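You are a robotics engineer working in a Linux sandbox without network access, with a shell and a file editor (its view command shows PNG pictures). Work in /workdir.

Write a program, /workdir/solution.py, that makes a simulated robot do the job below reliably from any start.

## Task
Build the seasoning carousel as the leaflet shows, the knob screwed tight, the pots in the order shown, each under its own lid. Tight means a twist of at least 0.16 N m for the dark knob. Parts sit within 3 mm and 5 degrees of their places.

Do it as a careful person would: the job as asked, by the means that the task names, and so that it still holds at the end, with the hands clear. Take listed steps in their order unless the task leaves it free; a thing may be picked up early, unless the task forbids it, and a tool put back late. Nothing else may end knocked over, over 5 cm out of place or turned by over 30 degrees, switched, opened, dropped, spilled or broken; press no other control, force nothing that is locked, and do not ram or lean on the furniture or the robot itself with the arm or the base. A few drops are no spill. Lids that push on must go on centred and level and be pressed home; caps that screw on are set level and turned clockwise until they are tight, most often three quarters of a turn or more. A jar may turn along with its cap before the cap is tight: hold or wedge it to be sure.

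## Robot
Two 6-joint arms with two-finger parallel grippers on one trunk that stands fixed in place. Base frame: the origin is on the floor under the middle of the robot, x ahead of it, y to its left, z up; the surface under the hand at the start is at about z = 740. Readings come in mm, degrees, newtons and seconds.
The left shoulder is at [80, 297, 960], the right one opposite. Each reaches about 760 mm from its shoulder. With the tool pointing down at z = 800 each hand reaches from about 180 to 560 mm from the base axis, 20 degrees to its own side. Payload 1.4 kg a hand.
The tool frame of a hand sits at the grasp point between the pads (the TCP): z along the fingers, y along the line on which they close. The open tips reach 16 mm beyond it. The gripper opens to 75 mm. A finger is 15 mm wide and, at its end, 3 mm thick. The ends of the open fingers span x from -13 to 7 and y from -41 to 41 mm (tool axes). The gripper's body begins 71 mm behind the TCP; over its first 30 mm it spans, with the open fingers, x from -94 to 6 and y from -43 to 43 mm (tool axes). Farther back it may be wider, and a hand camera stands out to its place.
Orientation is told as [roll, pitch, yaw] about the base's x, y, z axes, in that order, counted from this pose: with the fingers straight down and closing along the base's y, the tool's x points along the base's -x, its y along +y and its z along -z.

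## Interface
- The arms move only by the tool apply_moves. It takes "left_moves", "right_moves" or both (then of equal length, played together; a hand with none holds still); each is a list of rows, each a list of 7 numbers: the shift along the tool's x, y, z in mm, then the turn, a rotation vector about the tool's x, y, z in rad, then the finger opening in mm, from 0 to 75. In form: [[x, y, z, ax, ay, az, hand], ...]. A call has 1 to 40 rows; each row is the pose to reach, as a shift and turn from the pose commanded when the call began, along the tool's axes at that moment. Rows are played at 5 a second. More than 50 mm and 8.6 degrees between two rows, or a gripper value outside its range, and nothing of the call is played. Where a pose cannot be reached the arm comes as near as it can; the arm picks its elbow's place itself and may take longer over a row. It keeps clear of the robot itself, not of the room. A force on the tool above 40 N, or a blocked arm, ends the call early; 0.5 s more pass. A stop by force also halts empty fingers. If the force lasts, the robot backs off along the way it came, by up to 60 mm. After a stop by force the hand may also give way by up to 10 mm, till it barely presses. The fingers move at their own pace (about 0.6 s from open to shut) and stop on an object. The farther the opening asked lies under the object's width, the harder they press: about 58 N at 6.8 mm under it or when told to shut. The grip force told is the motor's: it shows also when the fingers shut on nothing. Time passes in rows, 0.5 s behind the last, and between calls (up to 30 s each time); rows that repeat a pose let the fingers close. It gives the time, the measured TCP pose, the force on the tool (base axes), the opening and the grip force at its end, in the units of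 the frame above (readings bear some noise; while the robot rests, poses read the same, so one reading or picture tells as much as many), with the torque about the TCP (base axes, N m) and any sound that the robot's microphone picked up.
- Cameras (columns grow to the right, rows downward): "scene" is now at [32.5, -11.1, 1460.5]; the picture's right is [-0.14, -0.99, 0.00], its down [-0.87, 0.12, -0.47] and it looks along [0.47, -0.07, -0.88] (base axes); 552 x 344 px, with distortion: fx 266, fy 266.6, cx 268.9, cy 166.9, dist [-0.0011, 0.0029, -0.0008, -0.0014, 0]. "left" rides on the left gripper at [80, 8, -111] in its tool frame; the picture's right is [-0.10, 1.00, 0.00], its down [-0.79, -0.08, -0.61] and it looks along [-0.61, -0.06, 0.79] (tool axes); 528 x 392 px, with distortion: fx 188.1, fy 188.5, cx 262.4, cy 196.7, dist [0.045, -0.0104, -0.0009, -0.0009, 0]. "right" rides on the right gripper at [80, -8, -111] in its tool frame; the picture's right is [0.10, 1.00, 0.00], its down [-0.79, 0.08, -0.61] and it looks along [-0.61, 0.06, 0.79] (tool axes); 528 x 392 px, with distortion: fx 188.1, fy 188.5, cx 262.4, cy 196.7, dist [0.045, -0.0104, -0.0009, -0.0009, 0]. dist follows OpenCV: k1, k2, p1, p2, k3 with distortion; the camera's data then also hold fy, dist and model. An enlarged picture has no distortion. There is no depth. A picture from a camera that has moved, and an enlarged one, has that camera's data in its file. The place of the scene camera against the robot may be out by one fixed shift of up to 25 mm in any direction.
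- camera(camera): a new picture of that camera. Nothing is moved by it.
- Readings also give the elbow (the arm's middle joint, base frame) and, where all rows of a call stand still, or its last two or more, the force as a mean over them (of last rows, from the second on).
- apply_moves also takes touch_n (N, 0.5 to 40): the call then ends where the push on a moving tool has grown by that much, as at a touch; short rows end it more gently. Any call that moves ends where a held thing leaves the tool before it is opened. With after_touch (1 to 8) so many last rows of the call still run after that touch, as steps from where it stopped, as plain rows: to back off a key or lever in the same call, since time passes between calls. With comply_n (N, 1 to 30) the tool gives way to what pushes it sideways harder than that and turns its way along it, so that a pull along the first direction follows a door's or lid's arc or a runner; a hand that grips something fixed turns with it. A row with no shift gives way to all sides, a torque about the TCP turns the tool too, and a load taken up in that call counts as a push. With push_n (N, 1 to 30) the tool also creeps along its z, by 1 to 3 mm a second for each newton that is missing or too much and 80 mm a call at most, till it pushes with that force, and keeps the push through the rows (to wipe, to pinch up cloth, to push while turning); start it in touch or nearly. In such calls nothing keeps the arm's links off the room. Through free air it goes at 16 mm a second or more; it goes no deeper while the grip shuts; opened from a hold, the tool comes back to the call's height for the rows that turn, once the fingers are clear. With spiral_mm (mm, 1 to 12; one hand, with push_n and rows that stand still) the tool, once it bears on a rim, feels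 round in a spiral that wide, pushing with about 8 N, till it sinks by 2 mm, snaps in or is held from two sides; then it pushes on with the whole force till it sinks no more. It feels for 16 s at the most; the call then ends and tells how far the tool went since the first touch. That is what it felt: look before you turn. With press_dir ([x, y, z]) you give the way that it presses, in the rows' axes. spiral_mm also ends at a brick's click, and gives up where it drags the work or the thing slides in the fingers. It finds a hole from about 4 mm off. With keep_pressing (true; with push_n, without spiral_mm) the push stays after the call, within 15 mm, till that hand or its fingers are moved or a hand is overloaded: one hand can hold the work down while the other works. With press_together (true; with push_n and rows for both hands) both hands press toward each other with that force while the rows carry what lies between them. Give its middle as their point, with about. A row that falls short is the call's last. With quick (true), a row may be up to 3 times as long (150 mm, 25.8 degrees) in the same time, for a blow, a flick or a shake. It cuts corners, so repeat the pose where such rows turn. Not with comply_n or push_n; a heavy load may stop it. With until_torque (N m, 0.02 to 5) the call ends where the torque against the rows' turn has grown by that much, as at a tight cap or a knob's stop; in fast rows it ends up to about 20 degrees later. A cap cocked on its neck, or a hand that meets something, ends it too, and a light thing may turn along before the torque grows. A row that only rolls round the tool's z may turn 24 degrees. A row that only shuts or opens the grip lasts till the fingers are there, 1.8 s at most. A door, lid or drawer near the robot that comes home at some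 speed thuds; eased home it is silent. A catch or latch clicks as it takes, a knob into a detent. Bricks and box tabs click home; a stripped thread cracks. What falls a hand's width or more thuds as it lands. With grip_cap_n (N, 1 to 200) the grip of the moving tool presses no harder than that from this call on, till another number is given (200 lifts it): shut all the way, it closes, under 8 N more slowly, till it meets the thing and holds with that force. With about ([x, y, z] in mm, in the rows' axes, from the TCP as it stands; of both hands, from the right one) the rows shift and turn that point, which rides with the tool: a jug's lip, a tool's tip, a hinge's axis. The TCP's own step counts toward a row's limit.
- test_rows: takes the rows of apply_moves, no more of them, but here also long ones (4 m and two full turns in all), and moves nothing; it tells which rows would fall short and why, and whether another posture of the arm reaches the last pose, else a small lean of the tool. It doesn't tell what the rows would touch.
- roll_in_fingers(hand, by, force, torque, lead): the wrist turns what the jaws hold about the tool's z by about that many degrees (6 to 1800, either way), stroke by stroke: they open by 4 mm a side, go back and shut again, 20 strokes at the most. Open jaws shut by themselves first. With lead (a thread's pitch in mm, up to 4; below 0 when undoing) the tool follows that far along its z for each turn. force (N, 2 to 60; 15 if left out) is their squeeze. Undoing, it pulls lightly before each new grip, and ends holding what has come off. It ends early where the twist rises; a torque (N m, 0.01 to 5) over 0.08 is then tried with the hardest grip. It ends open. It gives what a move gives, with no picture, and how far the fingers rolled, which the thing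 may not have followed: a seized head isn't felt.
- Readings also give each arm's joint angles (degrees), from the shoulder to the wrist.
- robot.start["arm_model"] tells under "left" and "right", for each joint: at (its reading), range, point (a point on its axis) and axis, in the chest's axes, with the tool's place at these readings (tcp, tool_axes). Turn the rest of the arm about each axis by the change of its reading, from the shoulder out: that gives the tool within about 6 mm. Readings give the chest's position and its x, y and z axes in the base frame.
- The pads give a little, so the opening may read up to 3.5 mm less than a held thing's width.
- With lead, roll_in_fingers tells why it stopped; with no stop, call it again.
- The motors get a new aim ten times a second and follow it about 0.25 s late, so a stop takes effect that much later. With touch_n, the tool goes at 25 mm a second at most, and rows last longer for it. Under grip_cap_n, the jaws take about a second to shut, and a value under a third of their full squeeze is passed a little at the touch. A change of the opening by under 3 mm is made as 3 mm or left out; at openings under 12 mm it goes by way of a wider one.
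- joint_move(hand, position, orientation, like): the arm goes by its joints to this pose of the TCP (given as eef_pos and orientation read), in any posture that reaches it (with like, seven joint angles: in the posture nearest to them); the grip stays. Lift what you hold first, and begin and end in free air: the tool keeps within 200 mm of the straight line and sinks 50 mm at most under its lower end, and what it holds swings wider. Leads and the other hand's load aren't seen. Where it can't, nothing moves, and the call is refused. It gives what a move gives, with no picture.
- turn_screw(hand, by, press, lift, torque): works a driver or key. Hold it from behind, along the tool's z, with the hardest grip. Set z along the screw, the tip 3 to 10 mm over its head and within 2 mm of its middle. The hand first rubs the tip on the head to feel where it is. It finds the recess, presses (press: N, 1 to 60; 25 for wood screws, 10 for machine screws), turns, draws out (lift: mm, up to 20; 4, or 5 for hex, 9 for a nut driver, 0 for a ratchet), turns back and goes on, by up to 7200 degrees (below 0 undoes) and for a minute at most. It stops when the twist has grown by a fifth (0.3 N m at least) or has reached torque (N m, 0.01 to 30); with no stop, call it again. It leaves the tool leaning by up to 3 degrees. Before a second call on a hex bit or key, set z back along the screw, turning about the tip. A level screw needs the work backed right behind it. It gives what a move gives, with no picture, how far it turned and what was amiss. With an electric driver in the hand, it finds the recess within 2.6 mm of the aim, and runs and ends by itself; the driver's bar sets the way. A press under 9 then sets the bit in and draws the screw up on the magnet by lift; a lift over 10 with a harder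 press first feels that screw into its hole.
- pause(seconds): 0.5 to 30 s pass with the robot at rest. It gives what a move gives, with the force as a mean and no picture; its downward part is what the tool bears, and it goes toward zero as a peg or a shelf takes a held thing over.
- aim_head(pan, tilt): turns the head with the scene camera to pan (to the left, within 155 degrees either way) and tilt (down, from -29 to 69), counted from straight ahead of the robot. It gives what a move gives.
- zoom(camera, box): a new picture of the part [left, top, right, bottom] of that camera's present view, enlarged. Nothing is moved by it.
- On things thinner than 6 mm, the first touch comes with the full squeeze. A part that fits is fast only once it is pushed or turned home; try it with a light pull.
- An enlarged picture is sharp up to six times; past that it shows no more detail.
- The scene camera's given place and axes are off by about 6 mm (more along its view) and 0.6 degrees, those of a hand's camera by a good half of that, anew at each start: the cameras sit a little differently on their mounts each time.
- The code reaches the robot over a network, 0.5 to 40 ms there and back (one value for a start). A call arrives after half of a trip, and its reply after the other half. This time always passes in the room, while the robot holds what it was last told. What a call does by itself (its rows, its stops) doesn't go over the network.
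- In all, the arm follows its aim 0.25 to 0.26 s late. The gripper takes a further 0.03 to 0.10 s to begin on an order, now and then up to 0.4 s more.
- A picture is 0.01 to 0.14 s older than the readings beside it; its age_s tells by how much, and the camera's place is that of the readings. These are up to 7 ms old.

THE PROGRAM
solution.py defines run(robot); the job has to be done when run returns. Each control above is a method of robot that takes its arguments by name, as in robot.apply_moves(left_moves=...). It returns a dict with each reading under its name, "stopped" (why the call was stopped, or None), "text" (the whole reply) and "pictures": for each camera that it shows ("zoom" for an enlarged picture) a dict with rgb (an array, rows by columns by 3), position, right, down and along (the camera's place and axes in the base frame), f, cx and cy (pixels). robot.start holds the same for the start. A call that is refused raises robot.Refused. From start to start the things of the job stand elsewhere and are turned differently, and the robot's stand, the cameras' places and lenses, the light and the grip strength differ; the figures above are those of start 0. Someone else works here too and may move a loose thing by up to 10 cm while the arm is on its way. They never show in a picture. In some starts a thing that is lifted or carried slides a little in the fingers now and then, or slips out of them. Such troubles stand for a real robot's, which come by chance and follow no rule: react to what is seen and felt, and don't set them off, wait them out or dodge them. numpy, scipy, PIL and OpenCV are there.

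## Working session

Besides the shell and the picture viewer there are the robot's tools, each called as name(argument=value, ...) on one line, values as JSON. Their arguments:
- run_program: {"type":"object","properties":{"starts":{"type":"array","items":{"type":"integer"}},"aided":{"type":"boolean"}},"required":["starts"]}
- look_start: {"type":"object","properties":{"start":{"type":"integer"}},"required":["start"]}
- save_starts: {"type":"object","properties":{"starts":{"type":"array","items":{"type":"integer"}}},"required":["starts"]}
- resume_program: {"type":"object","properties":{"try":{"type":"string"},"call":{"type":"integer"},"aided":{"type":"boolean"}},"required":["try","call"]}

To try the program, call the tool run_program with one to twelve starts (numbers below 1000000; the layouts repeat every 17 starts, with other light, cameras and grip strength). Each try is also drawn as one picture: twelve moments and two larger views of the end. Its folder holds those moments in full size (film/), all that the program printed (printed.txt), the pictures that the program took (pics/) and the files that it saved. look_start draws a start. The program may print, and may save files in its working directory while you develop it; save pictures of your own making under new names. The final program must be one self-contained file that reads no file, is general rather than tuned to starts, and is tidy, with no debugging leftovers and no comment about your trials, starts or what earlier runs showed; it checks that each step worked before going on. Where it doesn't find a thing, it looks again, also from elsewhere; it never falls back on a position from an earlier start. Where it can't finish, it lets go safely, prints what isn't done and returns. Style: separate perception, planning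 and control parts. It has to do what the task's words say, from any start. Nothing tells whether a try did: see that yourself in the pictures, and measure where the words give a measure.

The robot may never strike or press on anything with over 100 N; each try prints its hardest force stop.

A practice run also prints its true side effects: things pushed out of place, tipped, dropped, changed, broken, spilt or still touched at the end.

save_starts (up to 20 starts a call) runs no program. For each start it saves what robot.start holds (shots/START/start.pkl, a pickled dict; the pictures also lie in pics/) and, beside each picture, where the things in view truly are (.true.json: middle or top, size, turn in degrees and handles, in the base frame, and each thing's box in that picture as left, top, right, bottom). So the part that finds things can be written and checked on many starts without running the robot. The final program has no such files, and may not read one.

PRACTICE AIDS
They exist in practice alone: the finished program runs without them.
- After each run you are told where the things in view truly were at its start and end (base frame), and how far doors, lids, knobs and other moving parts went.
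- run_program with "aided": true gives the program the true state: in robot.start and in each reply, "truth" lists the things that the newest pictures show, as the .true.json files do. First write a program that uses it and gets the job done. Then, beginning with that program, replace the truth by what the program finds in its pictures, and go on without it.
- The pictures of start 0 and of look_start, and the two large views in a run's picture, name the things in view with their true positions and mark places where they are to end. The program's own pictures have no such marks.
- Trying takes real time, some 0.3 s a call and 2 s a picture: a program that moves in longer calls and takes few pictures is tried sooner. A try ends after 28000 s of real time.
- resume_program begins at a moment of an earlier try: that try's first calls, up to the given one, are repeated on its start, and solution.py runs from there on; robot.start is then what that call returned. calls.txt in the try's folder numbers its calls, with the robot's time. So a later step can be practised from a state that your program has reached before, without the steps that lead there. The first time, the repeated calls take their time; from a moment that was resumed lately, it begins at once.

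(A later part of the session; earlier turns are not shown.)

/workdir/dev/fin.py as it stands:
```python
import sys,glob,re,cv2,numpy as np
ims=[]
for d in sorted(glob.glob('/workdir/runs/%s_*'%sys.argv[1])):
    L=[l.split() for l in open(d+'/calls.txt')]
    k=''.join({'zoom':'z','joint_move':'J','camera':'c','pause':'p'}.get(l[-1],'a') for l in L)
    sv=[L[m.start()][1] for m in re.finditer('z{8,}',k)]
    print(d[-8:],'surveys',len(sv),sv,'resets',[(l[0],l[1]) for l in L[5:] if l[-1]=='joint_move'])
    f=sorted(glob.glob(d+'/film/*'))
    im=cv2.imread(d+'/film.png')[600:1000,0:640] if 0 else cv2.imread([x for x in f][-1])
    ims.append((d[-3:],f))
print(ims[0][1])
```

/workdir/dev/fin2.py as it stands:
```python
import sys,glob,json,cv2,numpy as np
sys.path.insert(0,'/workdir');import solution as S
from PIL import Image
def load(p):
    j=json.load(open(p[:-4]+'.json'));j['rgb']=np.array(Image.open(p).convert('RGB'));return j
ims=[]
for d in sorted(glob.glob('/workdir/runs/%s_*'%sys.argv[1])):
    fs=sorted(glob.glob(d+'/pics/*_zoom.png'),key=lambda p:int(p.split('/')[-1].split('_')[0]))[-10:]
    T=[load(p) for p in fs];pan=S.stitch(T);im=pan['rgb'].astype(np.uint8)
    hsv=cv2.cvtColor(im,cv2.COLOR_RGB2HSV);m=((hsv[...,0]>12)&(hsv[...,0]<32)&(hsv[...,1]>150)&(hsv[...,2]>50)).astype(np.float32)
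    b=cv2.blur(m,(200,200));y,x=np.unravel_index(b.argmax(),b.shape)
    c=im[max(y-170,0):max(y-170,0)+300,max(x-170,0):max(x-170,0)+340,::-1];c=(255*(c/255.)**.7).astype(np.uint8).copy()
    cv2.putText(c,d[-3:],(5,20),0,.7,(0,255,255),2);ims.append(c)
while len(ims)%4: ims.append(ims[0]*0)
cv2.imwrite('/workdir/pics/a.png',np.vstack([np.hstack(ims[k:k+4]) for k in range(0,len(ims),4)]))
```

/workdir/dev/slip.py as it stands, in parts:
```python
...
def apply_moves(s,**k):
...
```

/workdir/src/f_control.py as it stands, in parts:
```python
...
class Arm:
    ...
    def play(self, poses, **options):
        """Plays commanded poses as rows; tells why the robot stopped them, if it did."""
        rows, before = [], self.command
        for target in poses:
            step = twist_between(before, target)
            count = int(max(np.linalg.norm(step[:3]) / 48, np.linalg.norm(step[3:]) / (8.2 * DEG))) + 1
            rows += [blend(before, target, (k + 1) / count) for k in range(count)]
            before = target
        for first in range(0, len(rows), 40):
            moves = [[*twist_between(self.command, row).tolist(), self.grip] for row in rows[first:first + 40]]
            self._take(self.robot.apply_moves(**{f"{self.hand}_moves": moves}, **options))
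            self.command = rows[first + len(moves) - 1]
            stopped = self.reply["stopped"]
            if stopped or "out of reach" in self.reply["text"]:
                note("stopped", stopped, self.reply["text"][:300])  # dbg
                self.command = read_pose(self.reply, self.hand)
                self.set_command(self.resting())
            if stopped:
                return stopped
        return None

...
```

View /workdir/pics/a.png

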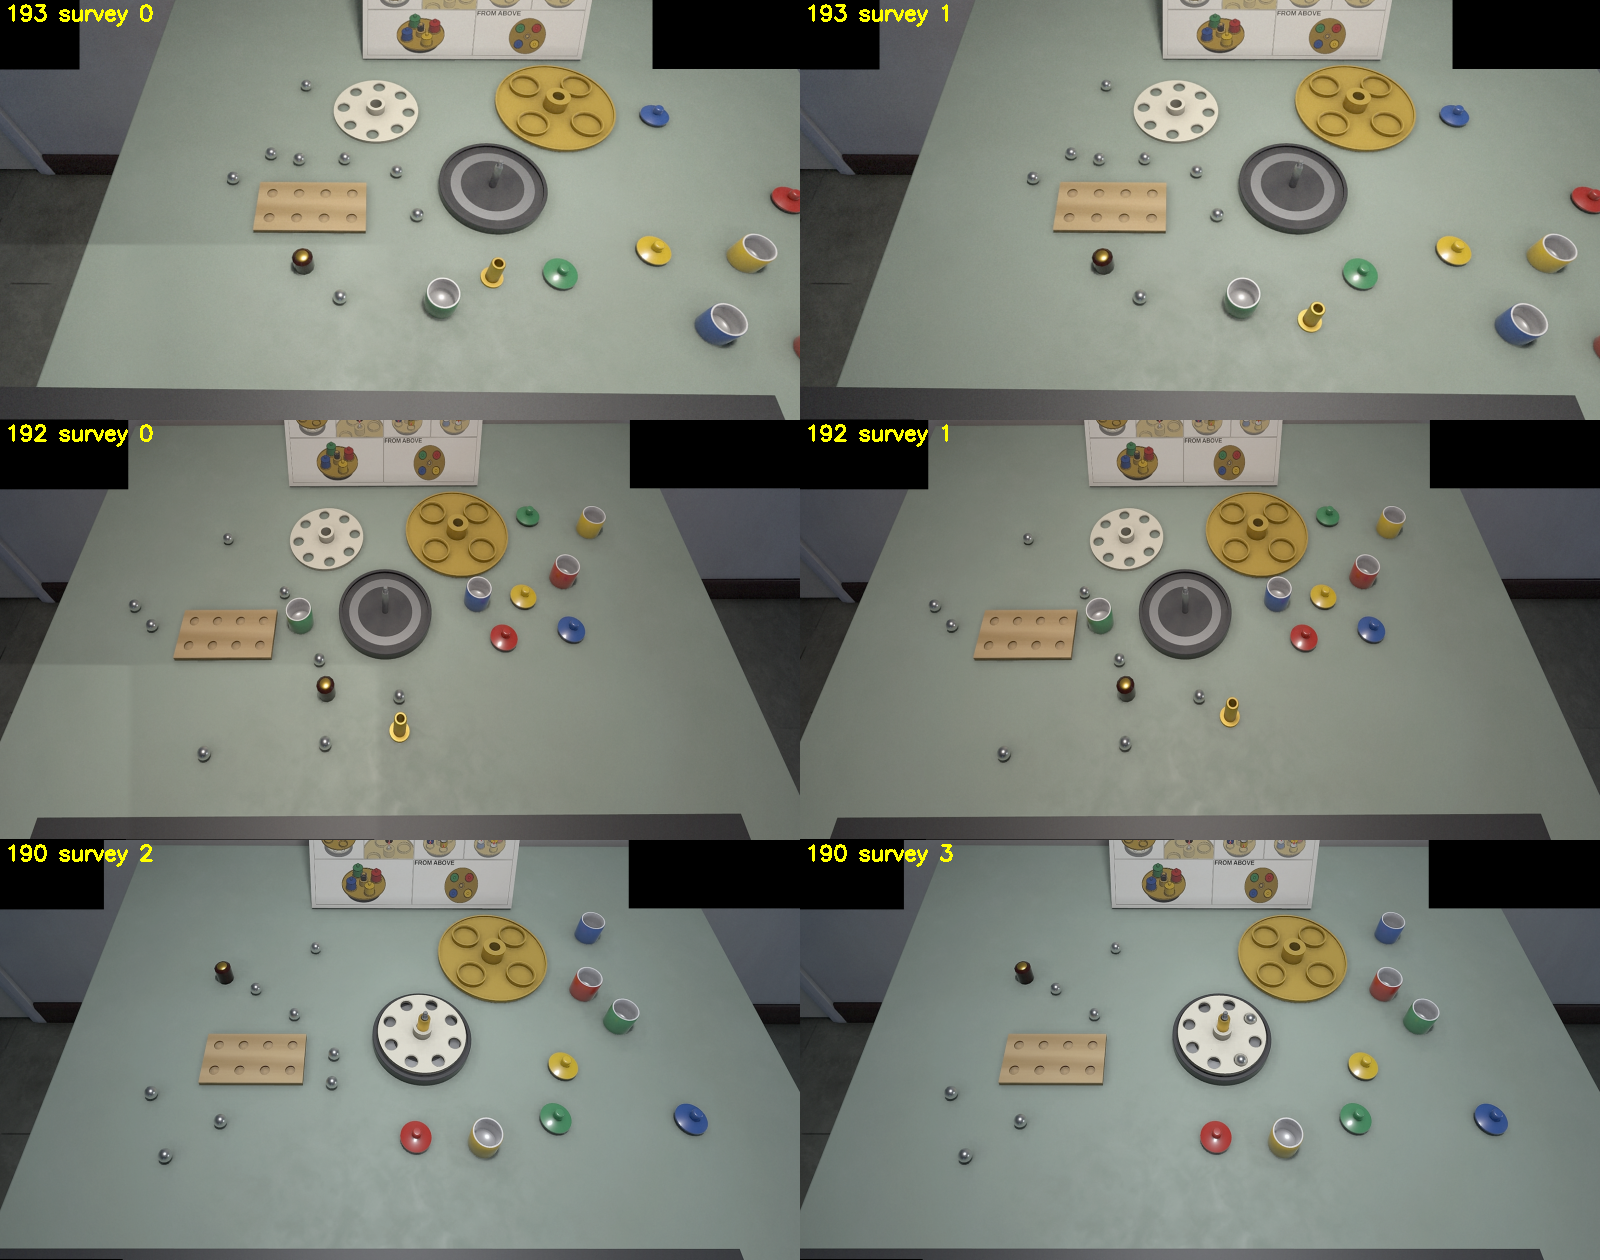

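run_program(starts=[199,200,201,202,203,204,205,211,216,218,219,220], aided=false)

```text
start 199: the program ran to its end; ended at 1204 s after 821 calls; force stops 0; side effects: none; picture: runs/054_start199/film.png
truly, at the start (base frame, mm): brass bush middle [478.0, 130.0, 766.0], turned -51.0 degrees; ball cage middle [700.0, 163.0, 752.0], turned -77.0 degrees; steel ball middle [461.0, 453.0, 750.0], turned -35.0 degrees; steel ball middle [541.0, 313.0, 750.0], turned -151.0 degrees; steel ball middle [547.0, 153.0, 750.0], turned 105.0 degrees; steel ball middle [419.0, -132.0, 750.0], turned -17.0 degrees; steel ball middle [632.0, 283.0, 750.0], turned 159.0 degrees; steel ball middle [553.0, 471.0, 750.0], turned -49.0 degrees; steel ball middle [373.0, 143.0, 750.0], turned 11.0 degrees; steel ball middle [583.0, 286.0, 750.0], turned -90.0 degrees; gold platter middle [688.0, -144.0, 756.0], turned -90.0 degrees; red pot middle [396.0, -286.0, 761.0], turned 170.0 degrees; red lid middle [689.0, -395.0, 754.0], turned 61.0 degrees; green pot middle [300.0, -33.0, 761.0], turned 64.0 degrees; green lid middle [254.0, -341.0, 754.0], turned 14.0 degrees; blue pot middle [294.0, -199.0, 761.0], turned -86.0 degrees
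truly, at the end (base frame, mm): brass bush middle [505.0, 0.0, 778.0], turned -100.0 degrees; gold platter middle [505.0, 1.0, 788.0], turned -100.0 degrees; red pot middle [543.0, -53.0, 799.0], turned -169.0 degrees; red lid middle [543.0, -52.0, 827.0], turned 95.0 degrees; green pot middle [560.0, 39.0, 799.0], turned 69.0 degrees; green lid middle [560.0, 39.0, 827.0], turned 69.0 degrees; blue pot middle [468.0, 56.0, 799.0], turned -111.0 degrees; blue lid middle [468.0, 56.0, 827.0], turned -37.0 degrees; yellow pot middle [452.0, -36.0, 799.0], turned -174.0 degrees; yellow lid middle [452.0, -36.0, 827.0], turned -64.0 degrees; dark knob middle [505.0, 0.0, 824.0], turned 61.0 degrees
The carousel is built.

start 200: the program ran to its end; ended at 1121 s after 748 calls; force stops 0; side effects: none; picture: runs/054_start200/film.png
truly, at the start (base frame, mm): brass bush middle [580.0, 450.0, 766.0], turned 106.0 degrees; ball cage middle [668.0, 251.0, 752.0], turned -86.0 degrees; steel ball middle [532.0, 337.0, 750.0], turned 36.0 degrees; steel ball middle [339.0, 192.0, 750.0], turned 109.0 degrees; steel ball middle [611.0, 526.0, 750.0], turned -29.0 degrees; steel ball middle [300.0, 597.0, 750.0], turned -14.0 degrees; steel ball middle [420.0, 353.0, 750.0], turned -39.0 degrees; steel ball middle [495.0, 293.0, 750.0], turned -158.0 degrees; steel ball middle [359.0, 456.0, 750.0], turned 37.0 degrees; gold platter middle [668.0, -5.0, 756.0], turned 89.0 degrees; red pot middle [511.0, -293.0, 761.0], turned 140.0 degrees; red lid middle [364.0, 83.0, 754.0], turned -40.0 degrees; green pot middle [480.0, -171.0, 761.0], turned -105.0 degrees; green lid middle [564.0, -192.0, 754.0], turned -156.0 degrees; blue pot middle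 [399.0, -97.0, 761.0], turned 76.0 degrees; blue lid middle [350.0, -2.0, 754.0], turned 160.0 degrees
truly, at the end (base frame, mm): gold platter middle [504.0, 200.0, 788.0], turned 89.0 degrees; red pot middle [551.0, 153.0, 799.0], turned -168.0 degrees; red lid middle [550.0, 153.0, 827.0], turned -23.0 degrees; green pot middle [551.0, 246.0, 799.0], turned -26.0 degrees; green lid middle [552.0, 246.0, 827.0], turned -88.0 degrees; blue pot middle [459.0, 247.0, 799.0], turned 128.0 degrees; blue lid middle [459.0, 247.0, 827.0], turned -162.0 degrees; yellow pot middle [457.0, 154.0, 799.0], turned 29.0 degrees; yellow lid middle [457.0, 153.0, 827.0], turned 62.0 degrees; dark knob middle [505.0, 200.0, 824.0], turned -149.0 degrees
The carousel is built.

start 201: the program ran to its end; ended at 1104 s after 744 calls; force stops 0; side effects: none; picture: runs/054_start201/film.png
truly, at the start (base frame, mm): brass bush middle [689.0, -75.0, 766.0], turned -156.0 degrees; ball cage middle [709.0, 55.0, 752.0], turned 172.0 degrees; steel ball middle [408.0, 42.0, 750.0], turned -104.0 degrees; steel ball middle [347.0, -41.0, 750.0], turned 172.0 degrees; steel ball middle [336.0, -152.0, 750.0], turned 45.0 degrees; steel ball middle [368.0, 170.0, 750.0], turned -51.0 degrees; steel ball middle [604.0, 239.0, 750.0], turned 151.0 degrees; steel ball middle [576.0, 38.0, 750.0], turned 131.0 degrees; steel ball middle [481.0, 371.0, 750.0], turned 37.0 degrees; steel ball middle [558.0, 117.0, 750.0], turned 5.0 degrees; gold platter middle [685.0, -250.0, 756.0], turned -90.0 degrees; red pot middle [289.0, -224.0, 761.0], turned -83.0 degrees; red lid middle [512.0, -230.0, 754.0], turned -165.0 degrees; green pot middle [459.0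, -429.0, 761.0], turned -31.0 degrees; green lid middle [385.0, -550.0, 754.0], turned -16.0 degrees; blue pot middle [260.0, -342.0, 761.0], turned -31.0 degrees
truly, at the end (base frame, mm): brass bush middle [505.0, -100.0, 778.0], turned -158.0 degrees; ball cage middle [505.0, -100.0, 768.0], turned 166.0 degrees; steel ball middle [475.0, -50.0, 762.0], turned -117.0 degrees; steel ball middle [455.0, -129.0, 762.0], turned 180.0 degrees; steel ball middle [449.0, -86.0, 762.0], turned -36.0 degrees; steel ball middle [561.0, -115.0, 762.0], turned 60.0 degrees; steel ball middle [534.0, -150.0, 762.0], turned 99.0 degrees; steel ball middle [519.0, -44.0, 762.0], turned -14.0 degrees; steel ball middle [554.0, -70.0, 762.0], turned -30.0 degrees; gold platter middle [506.0, -100.0, 788.0], turned -95.0 degrees; red pot middle [549.0, -150.0, 799.0], turned -150.0 degrees; red lid middle [550.0, -150.0, 827.0], turned 151.0 degrees; green pot middle [557.0, -57.0, 799.0], turned 2.0 degrees; green lid middle [557.0, -57.0, 827.0], turned 42.0 degrees; blue pot middle [464.0, -49.0, 799.0], turned 96.0 degrees; blue lid middle [464.0, -50.0, 827.0], turned -44.0 degrees
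The carousel is built.

start 202: the program ran to its end; ended at 1275 s after 845 calls; force stops 0; side effects: none; picture: runs/054_start202/film.png
truly, at the start (base frame, mm): brass bush middle [459.0, -52.0, 766.0], turned 163.0 degrees; ball cage middle [700.0, 311.0, 752.0], turned 15.0 degrees; steel ball middle [330.0, 358.0, 750.0], turned -156.0 degrees; steel ball middle [499.0, 553.0, 750.0], turned 1.0 degrees; steel ball middle [325.0, 17.0, 750.0], turned -84.0 degrees; steel ball middle [378.0, 203.0, 750.0], turned 0.0 degrees; steel ball middle [271.0, 302.0, 750.0], turned 30.0 degrees; steel ball middle [620.0, 460.0, 750.0], turned -29.0 degrees; steel ball middle [364.0, 153.0, 750.0], turned 75.0 degrees; steel ball middle [390.0, -24.0, 750.0], turned 43.0 degrees; gold platter middle [685.0, -50.0, 756.0], turned -90.0 degrees; red pot middle [324.0, -374.0, 761.0], turned 4.0 degrees; red lid middle [640.0, 114.0, 754.0], turned 96.0 degrees; green pot middle [521.0, -54.0, 761.0], turned 101.0 degrees; green lid middle [486.0, -239.0, 754.0], turned -173.0 degrees; blue pot middle [323.0, -156.0, 761.0], turned -4.0 degrees
truly, at the end (base frame, mm): gold platter middle [506.0, 99.0, 788.0], turned -92.0 degrees; red pot middle [552.0, 51.0, 799.0], turned 104.0 degrees; red lid middle [552.0, 51.0, 827.0], turned 82.0 degrees; green pot middle [555.0, 145.0, 799.0], turned 99.0 degrees; green lid middle [554.0, 145.0, 827.0], turned -145.0 degrees; blue pot middle [461.0, 147.0, 799.0], turned 30.0 degrees; blue lid middle [462.0, 147.0, 827.0], turned 176.0 degrees; yellow pot middle [458.0, 54.0, 799.0], turned -108.0 degrees; yellow lid middle [459.0, 54.0, 827.0], turned -141.0 degrees; dark knob middle [505.0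, 100.0, 824.0], turned -153.0 degrees
The carousel is built.

start 203: the program ran to its end; ended at 1062 s after 738 calls; force stops 0; side effects: none; picture: runs/054_start203/film.png
truly, at the start (base frame, mm): brass bush middle [276.0, 605.0, 766.0], turned -66.0 degrees; ball cage middle [705.0, 424.0, 752.0], turned 96.0 degrees; steel ball middle [332.0, 281.0, 750.0], turned 57.0 degrees; steel ball middle [558.0, 407.0, 750.0], turned -16.0 degrees; steel ball middle [358.0, 339.0, 750.0], turned 70.0 degrees; steel ball middle [486.0, 347.0, 750.0], turned 14.0 degrees; steel ball middle [337.0, 131.0, 750.0], turned 154.0 degrees; steel ball middle [778.0, 243.0, 750.0], turned -45.0 degrees; steel ball middle [386.0, 158.0, 750.0], turned 179.0 degrees; gold platter middle [691.0, 67.0, 756.0], turned -91.0 degrees; red pot middle [322.0, -153.0, 761.0], turned -121.0 degrees; red lid middle [635.0, -97.0, 754.0], turned 32.0 degrees; green pot middle [389.0, 22.0, 761.0], turned -4.0 degrees; green lid middle [672.0, 231.0, 754.0], turned -165.0 degrees; blue pot middle [519.0, -188.0, 761.0], turned 94.0 degrees; blue lid middle [481.0, 44.0, 754.0], turned 1.0 degrees
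truly, at the end (base frame, mm): gold platter middle [505.0, 200.0, 788.0], turned -94.0 degrees; red pot middle [549.0, 149.0, 799.0], turned -83.0 degrees; red lid middle [549.0, 149.0, 827.0], turned 39.0 degrees; green pot middle [556.0, 243.0, 799.0], turned 25.0 degrees; green lid middle [557.0, 243.0, 827.0], turned -147.0 degrees; blue pot middle [463.0, 250.0, 799.0], turned 132.0 degrees; blue lid middle [462.0, 251.0, 827.0], turned 22.0 degrees; yellow pot middle [456.0, 158.0, 799.0], turned -38.0 degrees; yellow lid middle [456.0, 158.0, 827.0], turned 144.0 degrees; dark knob middle [505.0, 200.0, 824.0], turned -124.0 degrees; ball rack middle [465.0, 485.0, 745.0], turned -90.0 degrees
The carousel is built.

start 204: the program ran to its end; ended at 1062 s after 697 calls; force stops 0; side effects: none; picture: runs/054_start204/film.png
truly, at the start (base frame, mm): brass bush middle [649.0, 313.0, 766.0], turned 97.0 degrees; ball cage middle [687.0, 116.0, 752.0], turned -175.0 degrees; steel ball middle [270.0, 158.0, 750.0], turned -161.0 degrees; steel ball middle [683.0, 376.0, 750.0], turned -155.0 degrees; steel ball middle [584.0, 346.0, 750.0], turned 148.0 degrees; steel ball middle [468.0, 199.0, 750.0], turned 146.0 degrees; steel ball middle [268.0, 98.0, 750.0], turned 15.0 degrees; steel ball middle [355.0, 279.0, 750.0], turned -37.0 degrees; steel ball middle [706.0, 235.0, 750.0], turned -61.0 degrees; steel ball middle [369.0, 353.0, 750.0], turned 160.0 degrees; gold platter middle [690.0, -117.0, 756.0], turned -91.0 degrees; red pot middle [680.0, -305.0, 761.0], turned 14.0 degrees; red lid middle [328.0, 87.0, 754.0], turned -171.0 degrees; green pot middle [346.0, -323.0, 761.0], turned 180.0 degrees; green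 lid middle [296.0, -18.0, 754.0], turned -50.0 degrees; blue pot middle [414.0, -396.0, 761.0], turned 59.0 degrees
truly, at the end (base frame, mm): gold platter middle [506.0, 50.0, 788.0], turned -93.0 degrees; red pot middle [551.0, 1.0, 799.0], turned 52.0 degrees; red lid middle [551.0, 1.0, 827.0], turned 159.0 degrees; green pot middle [555.0, 94.0, 799.0], turned 168.0 degrees; green lid middle [556.0, 94.0, 827.0], turned -12.0 degrees; blue pot middle [461.0, 99.0, 799.0], turned 116.0 degrees; blue lid middle [462.0, 99.0, 827.0], turned 10.0 degrees; yellow pot middle [457.0, 7.0, 799.0], turned -78.0 degrees; yellow lid middle [458.0, 7.0, 827.0], turned -126.0 degrees; dark knob middle [505.0, 50.0, 824.0], turned 121.0 degrees
The carousel is built.

start 205: the program ran to its end; ended at 1176 s after 755 calls; force stops 0; side effects: none; picture: runs/054_start205/film.png
truly, at the start (base frame, mm): brass bush middle [489.0, 136.0, 766.0], turned 113.0 degrees; ball cage middle [674.0, 195.0, 752.0], turned -92.0 degrees; steel ball middle [373.0, 156.0, 750.0], turned -81.0 degrees; steel ball middle [343.0, 293.0, 750.0], turned -86.0 degrees; steel ball middle [424.0, 152.0, 750.0], turned -87.0 degrees; steel ball middle [341.0, 96.0, 750.0], turned -18.0 degrees; steel ball middle [749.0, 347.0, 750.0], turned 50.0 degrees; steel ball middle [419.0, 112.0, 750.0], turned 52.0 degrees; steel ball middle [374.0, 35.0, 750.0], turned 83.0 degrees; steel ball middle [488.0, 469.0, 750.0], turned 171.0 degrees; gold platter middle [685.0, -150.0, 756.0], turned -90.0 degrees; red pot middle [311.0, -58.0, 761.0], turned -131.0 degrees; red lid middle [697.0, 29.0, 754.0], turned -44.0 degrees; green pot middle [421.0, -132.0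, 761.0], turned -13.0 degrees; green lid middle [518.0, -314.0, 754.0], turned 170.0 degrees; blue pot middle [450.0, -266.0, 761.0], turned -4.0 degrees
truly, at the end (base frame, mm): gold platter middle [505.0, 0.0, 788.0], turned -86.0 degrees; red pot middle [556.0, -43.0, 799.0], turned -140.0 degrees; red lid middle [556.0, -42.0, 827.0], turned -24.0 degrees; green pot middle [549.0, 51.0, 799.0], turned 9.0 degrees; green lid middle [549.0, 51.0, 827.0], turned -159.0 degrees; blue pot middle [455.0, 44.0, 799.0], turned 36.0 degrees; blue lid middle [455.0, 43.0, 827.0], turned -120.0 degrees; yellow pot middle [463.0, -49.0, 799.0], turned 32.0 degrees; yellow lid middle [463.0, -49.0, 827.0], turned 33.0 degrees; dark knob middle [505.0, 0.0, 824.0], turned -106.0 degrees
The carousel is built.

start 211: the program ran to its end; ended at 1115 s after 743 calls; force stops 0; side effects: none; picture: runs/054_start211/film.png
truly, at the start (base frame, mm): brass bush middle [272.0, -105.0, 766.0], turned 92.0 degrees; ball cage middle [699.0, 86.0, 752.0], turned 174.0 degrees; steel ball middle [610.0, 205.0, 750.0], turned -132.0 degrees; steel ball middle [481.0, 216.0, 750.0], turned -163.0 degrees; steel ball middle [646.0, -255.0, 750.0], turned -178.0 degrees; steel ball middle [305.0, 173.0, 750.0], turned 164.0 degrees; steel ball middle [303.0, 32.0, 750.0], turned 149.0 degrees; steel ball middle [403.0, -65.0, 750.0], turned 153.0 degrees; steel ball middle [353.0, 235.0, 750.0], turned 60.0 degrees; steel ball middle [332.0, 81.0, 750.0], turned -8.0 degrees; gold platter middle [639.0, -432.0, 756.0], turned 172.0 degrees; red pot middle [550.0, -615.0, 761.0], turned 52.0 degrees; red lid middle [638.0, -58.0, 754.0], turned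 -36.0 degrees; green pot middle [319.0, -169.0, 761.0], turned 36.0 degrees; green lid middle [733.0, -142.0, 754.0], turned -71.0 degrees; blue pot middle [382.0, -338.0, 761.0], turned -54.0 degrees
truly, at the end (base frame, mm): ball cage middle [505.0, -200.0, 768.0], turned 151.0 degrees; steel ball middle [561.0, -184.0, 762.0], turned 154.0 degrees; steel ball middle [522.0, -256.0, 762.0], turned 175.0 degrees; steel ball middle [449.0, -216.0, 762.0], turned 100.0 degrees; steel ball middle [477.0, -251.0, 762.0], turned -6.0 degrees; gold platter middle [505.0, -200.0, 788.0], turned 174.0 degrees; red pot middle [547.0, -252.0, 799.0], turned 64.0 degrees; red lid middle [548.0, -253.0, 827.0], turned -59.0 degrees; green pot middle [557.0, -159.0, 799.0], turned 11.0 degrees; green lid middle [557.0, -159.0, 827.0], turned -93.0 degrees; blue pot middle [464.0, -150.0, 799.0], turned -13.0 degrees; blue lid middle [464.0, -149.0, 827.0], turned 67.0 degrees; yellow pot middle [454.0, -241.0, 799.0], turned -121.0 degrees; yellow lid middle [455.0, -241.0, 827.0], turned 23.0 degrees; dark knob middle [505.0, -200.0, 824.0], turned 71.0 degrees
The carousel is built.

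start 216: the program ran to its end; ended at 1126 s after 759 calls; force stops 0; side effects: none; picture: runs/054_start216/film.png
truly, at the start (base frame, mm): brass bush middle [478.0, 130.0, 766.0], turned -51.0 degrees; ball cage middle [700.0, 163.0, 752.0], turned -77.0 degrees; steel ball middle [461.0, 453.0, 750.0], turned -35.0 degrees; steel ball middle [542.0, 313.0, 750.0], turned -151.0 degrees; steel ball middle [547.0, 153.0, 750.0], turned 105.0 degrees; steel ball middle [419.0, -132.0, 750.0], turned -17.0 degrees; steel ball middle [632.0, 282.0, 750.0], turned 159.0 degrees; steel ball middle [553.0, 471.0, 750.0], turned -49.0 degrees; steel ball middle [373.0, 143.0, 750.0], turned 11.0 degrees; steel ball middle [584.0, 286.0, 750.0], turned -90.0 degrees; gold platter middle [688.0, -144.0, 756.0], turned -90.0 degrees; red pot middle [396.0, -287.0, 761.0], turned 170.0 degrees; red lid middle [689.0, -395.0, 754.0], turned 61.0 degrees; green pot middle [300.0, -33.0, 761.0], turned 64.0 degrees; green lid middle [254.0, -341.0, 754.0], turned 14.0 degrees; blue pot middle [293.0, -199.0, 761.0], turned -86.0 degrees
truly, at the end (base frame, mm): brass bush middle [505.0, 0.0, 778.0], turned -64.0 degrees; gold platter middle [506.0, 0.0, 788.0], turned -99.0 degrees; red pot middle [545.0, -53.0, 799.0], turned -167.0 degrees; red lid middle [544.0, -52.0, 827.0], turned 99.0 degrees; green pot middle [559.0, 39.0, 799.0], turned 81.0 degrees; green lid middle [559.0, 39.0, 827.0], turned 73.0 degrees; blue pot middle [466.0, 54.0, 799.0], turned -110.0 degrees; blue lid middle [466.0, 54.0, 827.0], turned -34.0 degrees; yellow pot middle [453.0, -38.0, 799.0], turned -173.0 degrees; yellow lid middle [452.0, -37.0, 827.0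], turned -64.0 degrees; dark knob middle [505.0, 0.0, 824.0], turned 63.0 degrees
The carousel is built.

start 218: the program ran to its end; ended at 1196 s after 817 calls; force stops 0; side effects: none; picture: runs/054_start218/film.png
truly, at the start (base frame, mm): brass bush middle [689.0, -75.0, 766.0], turned -156.0 degrees; ball cage middle [709.0, 55.0, 752.0], turned 172.0 degrees; steel ball middle [408.0, 42.0, 750.0], turned -104.0 degrees; steel ball middle [347.0, -41.0, 750.0], turned 172.0 degrees; steel ball middle [336.0, -152.0, 750.0], turned 45.0 degrees; steel ball middle [368.0, 170.0, 750.0], turned -51.0 degrees; steel ball middle [604.0, 239.0, 750.0], turned 151.0 degrees; steel ball middle [576.0, 38.0, 750.0], turned 131.0 degrees; steel ball middle [481.0, 371.0, 750.0], turned 37.0 degrees; steel ball middle [558.0, 117.0, 750.0], turned 5.0 degrees; gold platter middle [685.0, -250.0, 756.0], turned -90.0 degrees; red pot middle [289.0, -224.0, 761.0], turned -83.0 degrees; red lid middle [512.0, -230.0, 754.0], turned -165.0 degrees; green pot middle [459.0, -429.0, 761.0], turned -31.0 degrees; green lid middle [385.0, -550.0, 754.0], turned -16.0 degrees; blue pot middle [260.0, -342.0, 761.0], turned -31.0 degrees
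truly, at the end (base frame, mm): brass bush middle [505.0, -101.0, 778.0], turned -87.0 degrees; ball cage middle [505.0, -101.0, 768.0], turned 165.0 degrees; steel ball middle [477.0, -50.0, 762.0], turned -105.0 degrees; steel ball middle [454.0, -129.0, 762.0], turned 132.0 degrees; steel ball middle [449.0, -85.0, 762.0], turned -65.0 degrees; steel ball middle [561.0, -117.0, 762.0], turned 63.0 degrees; steel ball middle [534.0, -151.0, 762.0], turned 118.0 degrees; steel ball middle [521.0, -45.0, 762.0], turned -7.0 degrees; steel ball middle [556.0, -72.0, 762.0], turned -24.0 degrees; gold platter middle [506.0, -100.0, 788.0], turned -101.0 degrees; red pot middle [543.0, -155.0, 799.0], turned -107.0 degrees; red lid middle [543.0, -154.0, 827.0], turned 140.0 degrees; green pot middle [561.0, -63.0, 799.0], turned 0.0 degrees; green lid middle [562.0, -63.0, 827.0], turned 41.0 degrees; blue pot middle [469.0, -45.0, 799.0], turned 88.0 degrees; blue lid middle [469.0, -46.0, 827.0], turned -46.0 degrees
The carousel is built.

start 219: the program ran to its end; ended at 1131 s after 755 calls; force stops 0; side effects: none; picture: runs/054_start219/film.png
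truly, at the start (base frame, mm): brass bush middle [459.0, -52.0, 766.0], turned 163.0 degrees; ball cage middle [700.0, 311.0, 752.0], turned 15.0 degrees; steel ball middle [330.0, 358.0, 750.0], turned -156.0 degrees; steel ball middle [499.0, 553.0, 750.0], turned 1.0 degrees; steel ball middle [325.0, 17.0, 750.0], turned -84.0 degrees; steel ball middle [378.0, 203.0, 750.0], turned 0.0 degrees; steel ball middle [271.0, 302.0, 750.0], turned 30.0 degrees; steel ball middle [620.0, 460.0, 750.0], turned -29.0 degrees; steel ball middle [364.0, 153.0, 750.0], turned 75.0 degrees; steel ball middle [390.0, -24.0, 750.0], turned 43.0 degrees; gold platter middle [685.0, -50.0, 756.0], turned -90.0 degrees; red pot middle [324.0, -374.0, 761.0], turned 4.0 degrees; red lid middle [640.0, 114.0, 754.0], turned 96.0 degrees; green pot middle [521.0, -54.0, 761.0], turned 101.0 degrees; green lid middle [486.0, -239.0, 754.0], turned -173.0 degrees; blue pot middle [323.0, -156.0, 761.0], turned -4.0 degrees
truly, at the end (base frame, mm): gold platter middle [505.0, 99.0, 788.0], turned -98.0 degrees; red pot middle [546.0, 46.0, 799.0], turned 99.0 degrees; red lid middle [546.0, 45.0, 827.0], turned 82.0 degrees; green pot middle [558.0, 138.0, 799.0], turned 138.0 degrees; green lid middle [559.0, 138.0, 827.0], turned -144.0 degrees; blue pot middle [466.0, 151.0, 799.0], turned 34.0 degrees; blue lid middle [467.0, 151.0, 827.0], turned 178.0 degrees; yellow pot middle [454.0, 59.0, 799.0], turned 55.0 degrees; yellow lid middle [454.0, 59.0, 827.0], turned -145.0 degrees; dark knob middle [505.0, 100.0, 824.0], turned -153.0 degrees
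The carousel is built.

start 220: the program ran to its end; ended at 1034 s after 697 calls; force stops 0; side effects: none; picture: runs/054_start220/film.png
truly, at the start (base frame, mm): brass bush middle [276.0, 605.0, 766.0], turned -66.0 degrees; ball cage middle [705.0, 424.0, 752.0], turned 96.0 degrees; steel ball middle [332.0, 281.0, 750.0], turned 57.0 degrees; steel ball middle [558.0, 407.0, 750.0], turned -16.0 degrees; steel ball middle [651.0, 609.0, 750.0], turned -161.0 degrees; steel ball middle [358.0, 339.0, 750.0], turned 70.0 degrees; steel ball middle [486.0, 347.0, 750.0], turned 14.0 degrees; steel ball middle [337.0, 131.0, 750.0], turned 154.0 degrees; steel ball middle [778.0, 243.0, 750.0], turned -45.0 degrees; steel ball middle [386.0, 158.0, 750.0], turned 179.0 degrees; gold platter middle [691.0, 67.0, 756.0], turned -91.0 degrees; red pot middle [322.0, -153.0, 761.0], turned -121.0 degrees; red lid middle [635.0, -97.0, 754.0], turned 32.0 degrees; green pot middle [389.0, 22.0, 761.0], turned -4.0 degrees; green lid middle [672.0, 231.0, 754.0], turned -165.0 degrees; blue pot middle [519.0, -188.0, 761.0], turned 94.0 degrees
truly, at the end (base frame, mm): gold platter middle [505.0, 199.0, 788.0], turned -88.0 degrees; red pot middle [554.0, 154.0, 799.0], turned -80.0 degrees; red lid middle [555.0, 154.0, 827.0], turned 52.0 degrees; green pot middle [550.0, 248.0, 799.0], turned 28.0 degrees; green lid middle [550.0, 248.0, 827.0], turned -142.0 degrees; blue pot middle [457.0, 244.0, 799.0], turned 133.0 degrees; blue lid middle [458.0, 243.0, 827.0], turned 21.0 degrees; yellow pot middle [461.0, 151.0, 799.0], turned -33.0 degrees; yellow lid middle [461.0, 152.0, 827.0], turned 157.0 degrees; dark knob middle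 [505.0, 200.0, 824.0], turned -93.0 degrees
The carousel is built.
```

```bash
cd /workdir && OMP_NUM_THREADS=1 python dev/fin.py 054 | head -12 && OMP_NUM_THREADS=1 python dev/fin2.py 054; awk '$2>690 && $2<800' runs/054_start220/calls.txt | sed 's/apply_moves/a/; s/ s / /' | tr '\n' ';'
```

```text
start199 surveys 9 ['9.3', '108.7', '146.0', '194.3', '443.4', '541.5', '583.3', '1027.3', '1204.2'] resets [('50', '100.6')]
start200 surveys 9 ['9.1', '119.1', '156.6', '382.3', '438.9', '483.6', '906.0', '1079.3', '1120.7'] resets [('698', '1071.3')]
start201 surveys 8 ['10.0', '123.8', '173.1', '416.3', '473.6', '516.4', '950.7', '1103.8'] resets []
start202 surveys 10 ['9.7', '126.3', '167.3', '382.2', '489.7', '534.8', '941.3', '1024.0', '1104.0', '1274.8'] resets [('585', '933.1')]
start203 surveys 8 ['9.2', '123.9', '175.4', '394.2', '434.1', '479.6', '921.2', '1061.5'] resets []
start204 surveys 8 ['11.5', '123.2', '166.4', '391.9', '441.8', '484.1', '896.0', '1061.8'] resets []
start205 surveys 8 ['9.9', '121.0', '171.6', '440.5', '494.3', '538.8', '1019.5', '1175.6'] resets []
start211 surveys 9 ['9.0', '123.3', '148.3', '208.9', '483.0', '559.1', '597.1', '982.4', '1115.0'] resets []
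start216 surveys 8 ['9.2', '121.5', '164.3', '389.3', '482.3', '522.5', '974.9', '1126.2'] resets []
start218 surveys 11 ['9.5', '114.8', '166.3', '227.1', '467.9', '501.5', '559.5', '606.3', '1009.6', '1058.1', '1196.2'] resets [('53', '106.0'), ('329', '491.2'), ('641', '1002.4')]
start219 surveys 8 ['10.0', '130.6', '171.7', '369.8', '469.7', '532.9', '958.5', '1131.1'] resets [('310', '462.0')]
start220 surveys 8 ['9.3', '124.5', '163.3', '399.0', '449.6', '482.5', '892.2', '1033.3'] resets []
426 690.6 a;427 697.8 a;428 699.3 a;429 704.3 a;430 705.0 a;431 706.2 a;432 713.3 a;433 714.7 a;434 719.6 a;435 720.4 a;436 721.3 a;437 728.5 a;438 728.5 camera;439 729.9 a;440 731.7 a;441 736.6 a;442 737.4 a;443 738.5 a;444 745.7 a;445 747.2 a;446 749.2 a;447 750.0 a;448 751.1 a;449 752.9 a;450 754.2 a;451 756.2 a;452 756.9 a;453 758.0 a;454 759.8 a;455 760.5 a;456 761.5 a;457 763.0 a;458 763.1 camera;459 763.1 zoom;460 768.4 a;461 768.4 camera;462 768.5 zoom;463 770.3 a;464 771.6 a;465 771.6 camera;466 771.7 zoom;467 773.4 a;468 774.6 a;469 776.0 a;470 777.1 a;471 778.5 a;472 779.6 a;473 784.0 a;474 784.0 camera;475 784.1 zoom;476 786.1 a;477 787.2 a;478 788.4 a;479 788.4 camera;480 788.4 zoom;481 790.7 a;482 791.5 a;483 792.7 a;484 794.2 a;485 794.3 camera;486 794.3 zoom;487 799.1 a;488 799.2 camera;489 799.2 zoom;
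```

View /workdir/pics/a.png

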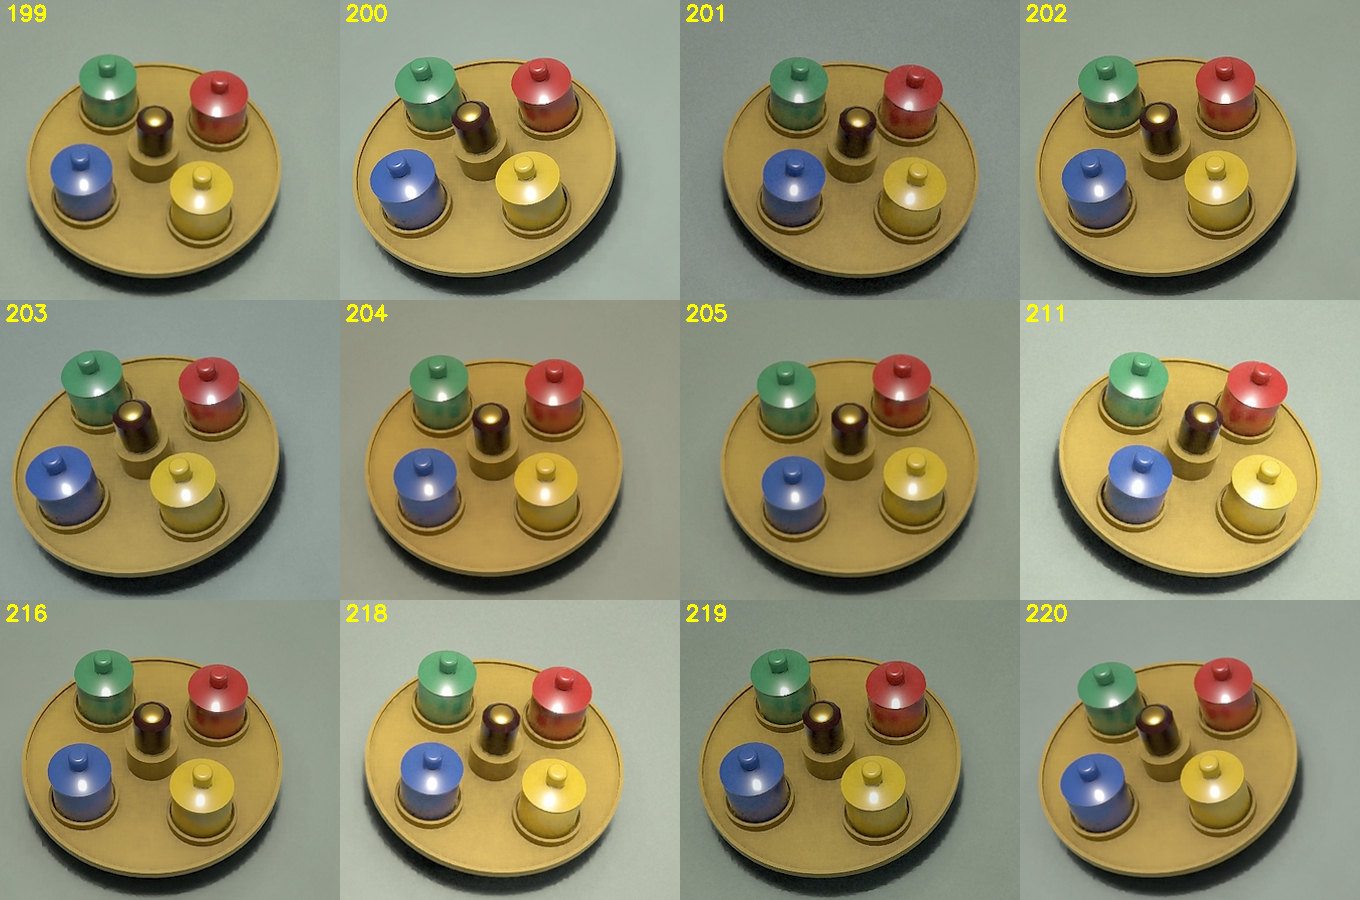

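```bash
cd /workdir && cp solution.py final_solution_backup.txt && md5sum solution.py /tmp/sol_final_0325.py runs/054_start220/solution.py && cat > solution.py <<'E'
import numpy as np, cv2
def R(v): return cv2.Rodrigues(np.array(v,float))[0]
def run(robot):
    r=robot.start
    h=max(("left","right"),key=lambda k:r[k+"_finger_force"]*(20<r[k+"_grip_width"]<33))
    def show(t,r):
        print(t,h,r[h+"_eef_pos"],r[h+"_orientation"],"w",r[h+"_grip_width"],"grip",r[h+"_finger_force"],"F",r[h+"_force"],"T",r[h+"_torque"],r.get("stopped"))
    def axes(r):
        a,b,c=np.radians(r[h+"_orientation"]);return R([0,0,c])@R([0,b,0])@R([a,0,0])@np.diag([-1.,1,-1])
    show("last stroke",r)
    r=robot.apply_moves(**{h+"_moves":[[0,0,0,0,0,0,20]]*3},grip_cap_n=200);show("hard grip",r)
    for k in range(5):
        v=axes(r).T@np.array([0,0,-1.])*np.radians(8)
        r=robot.apply_moves(**{h+"_moves":[[0,0,0,*(v*s),20] for s in (.25,.5,.75,1,1,1)]},about=[0,0,9]);show("+%d"%(8*k+8),r)
    robot.camera(camera=h)
E
OMP_NUM_THREADS=1 python dev/fin3.py 054 199:1 200:7 202:6 218:1,5,8
```

```text
6335f114a6ef2ab2e7463edbb6161187  solution.py
6335f114a6ef2ab2e7463edbb6161187  /tmp/sol_final_0325.py
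6335f114a6ef2ab2e7463edbb6161187  runs/054_start220/solution.pyTraceback (most recent call last):
  File "/workdir/dev/fin3.py", line 19, in <module>
    im=S.stitch([load(p) for p,_ in runs[k][-10:]])['rgb'].astype(np.uint8)[...,::-1]
       ^^^^^^^^
AttributeError: module 'solution' has no attribute 'stitch'
```

resume_program(try="054_start220", call=451, aided=false)

```text
start 220: the program ran to its end; ended at 766 s after 7 calls; force stops 0; side effects: cr knob is still touched; picture: runs/055_start220/film.png
truly, at the start (base frame, mm): brass bush middle [276.0, 605.0, 766.0], turned -66.0 degrees; ball cage middle [705.0, 424.0, 752.0], turned 96.0 degrees; steel ball middle [332.0, 281.0, 750.0], turned 57.0 degrees; steel ball middle [558.0, 407.0, 750.0], turned -16.0 degrees; steel ball middle [651.0, 609.0, 750.0], turned -161.0 degrees; steel ball middle [358.0, 339.0, 750.0], turned 70.0 degrees; steel ball middle [486.0, 347.0, 750.0], turned 14.0 degrees; steel ball middle [337.0, 131.0, 750.0], turned 154.0 degrees; steel ball middle [778.0, 243.0, 750.0], turned -45.0 degrees; steel ball middle [386.0, 158.0, 750.0], turned 179.0 degrees; gold platter middle [691.0, 67.0, 756.0], turned -91.0 degrees; red pot middle [322.0, -153.0, 761.0], turned -121.0 degrees; red lid middle [635.0, -97.0, 754.0], turned 32.0 degrees; green pot middle [389.0, 22.0, 761.0], turned -4.0 degrees; green lid middle [672.0, 231.0, 754.0], turned -165.0 degrees; blue pot middle [519.0, -188.0, 761.0], turned 94.0 degrees
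truly, at the end (base frame, mm): gold platter middle [505.0, 200.0, 788.0], turned -90.0 degrees; red pot middle [322.0, -153.0, 761.0], turned -121.0 degrees; red lid middle [635.0, -97.0, 754.0], turned 32.0 degrees; green pot middle [389.0, 22.0, 761.0], turned -4.0 degrees; green lid middle [672.0, 231.0, 754.0], turned -165.0 degrees; blue pot middle [519.0, -188.0, 761.0], turned 94.0 degrees; blue lid middle [481.0, 44.0, 754.0], turned 1.0 degrees; yellow pot middle [473.0, -116.0, 761.0], turned -66.0 degrees; yellow lid middle [287.0, -47.0, 754.0], turned 107.0 degrees; dark knob middle [505.0, 200.0, 824.0], turned -94.0 degrees; ball rack middle [465.0, 485.0, 745.0], turned -90.0 degrees; leaflet middle [909.0, 200.0, 873.0], turned -90.0 degrees
last stroke left [507.6, 195.4, 840.5] [-3.4, -15.1, 39.8] w 28.8 grip 33.5 F [7.1, -1.5, -0.1] T [0.13, 0.17, 0.51] None
hard grip left [507.7, 195.4, 840.5] [-3.4, -15.2, 39.7] w 28.6 grip 57.1 F [6.8, -1.4, -0.7] T [0.1, 0.16, 0.49] None
+8 left [508.4, 196.0, 840.7] [-3.4, -15.4, 33.5] w 28.8 grip 57.1 F [7.9, -2.7, -0.1] T [0.25, 0.33, 0.8] None
+16 left [509.9, 196.5, 840.6] [-3.3, -15.9, 24.3] w 28.8 grip 56.7 F [4.5, -2.5, -1.5] T [0.33, 0.25, 0.59] None
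+24 left [509.0, 196.2, 840.6] [-3.4, -15.8, 17.0] w 28.8 grip 57.6 F [3.8, -2.5, -1.4] T [0.26, 0.22, 0.71] None
+32 left [508.6, 196.4, 840.5] [-3.2, -15.9, 8.5] w 28.8 grip 57.4 F [1.0, -2.0, -3.5] T [0.45, 0.27, 0.67] None
+40 left [507.3, 196.8, 840.6] [-3.1, -15.7, 1.9] w 29.0 grip 58.2 F [-2.3, -2.4, -3.1] T [0.53, 0.07, 0.87] None
```

```bash
cd /workdir && cp solution.py dev/probe_knob.py && cp /tmp/sol_final_0325.py solution.py && md5sum solution.py
```

```text
6335f114a6ef2ab2e7463edbb6161187  solution.py
```

View /workdir/pics/a.png

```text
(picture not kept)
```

```bash
cd /workdir && OMP_NUM_THREADS=1 python dev/fin3.py 054 199:1 200:7 202:6 218:1,5,8; sed -n '304,322p' runs/054_start219/calls.txt | tr '\n' ';'; echo; rm -f final_solution_backup.txt; md5sum solution.py runs/053_start187/solution.py runs/054_start220/solution.py; grep -n -i "dbg\|DEV\.\|open(\|truth\|import " solution.py; awk 'length>120' solution.py | wc -l
```

```text
304 453.9 s zoom;305 456.4 s apply_moves;306 457.8 s apply_moves;307 459.1 s apply_moves;308 459.8 s apply_moves;309 461.2 s apply_moves;310 462.0 s joint_move;311 463.5 s apply_moves;312 463.5 s camera;313 463.6 s zoom;314 469.6 s apply_moves;315 469.7 s zoom;316 469.7 s zoom;317 469.7 s zoom;318 469.7 s zoom;319 469.8 s zoom;320 469.8 s zoom;321 469.8 s zoom;322 469.8 s zoom;
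6335f114a6ef2ab2e7463edbb6161187  solution.py
6335f114a6ef2ab2e7463edbb6161187  runs/053_start187/solution.py
6335f114a6ef2ab2e7463edbb6161187  runs/054_start220/solution.py
12:import collections
13:import contextlib
14:import functools
15:import itertools
17:import cv2
18:import numpy as np
0
```

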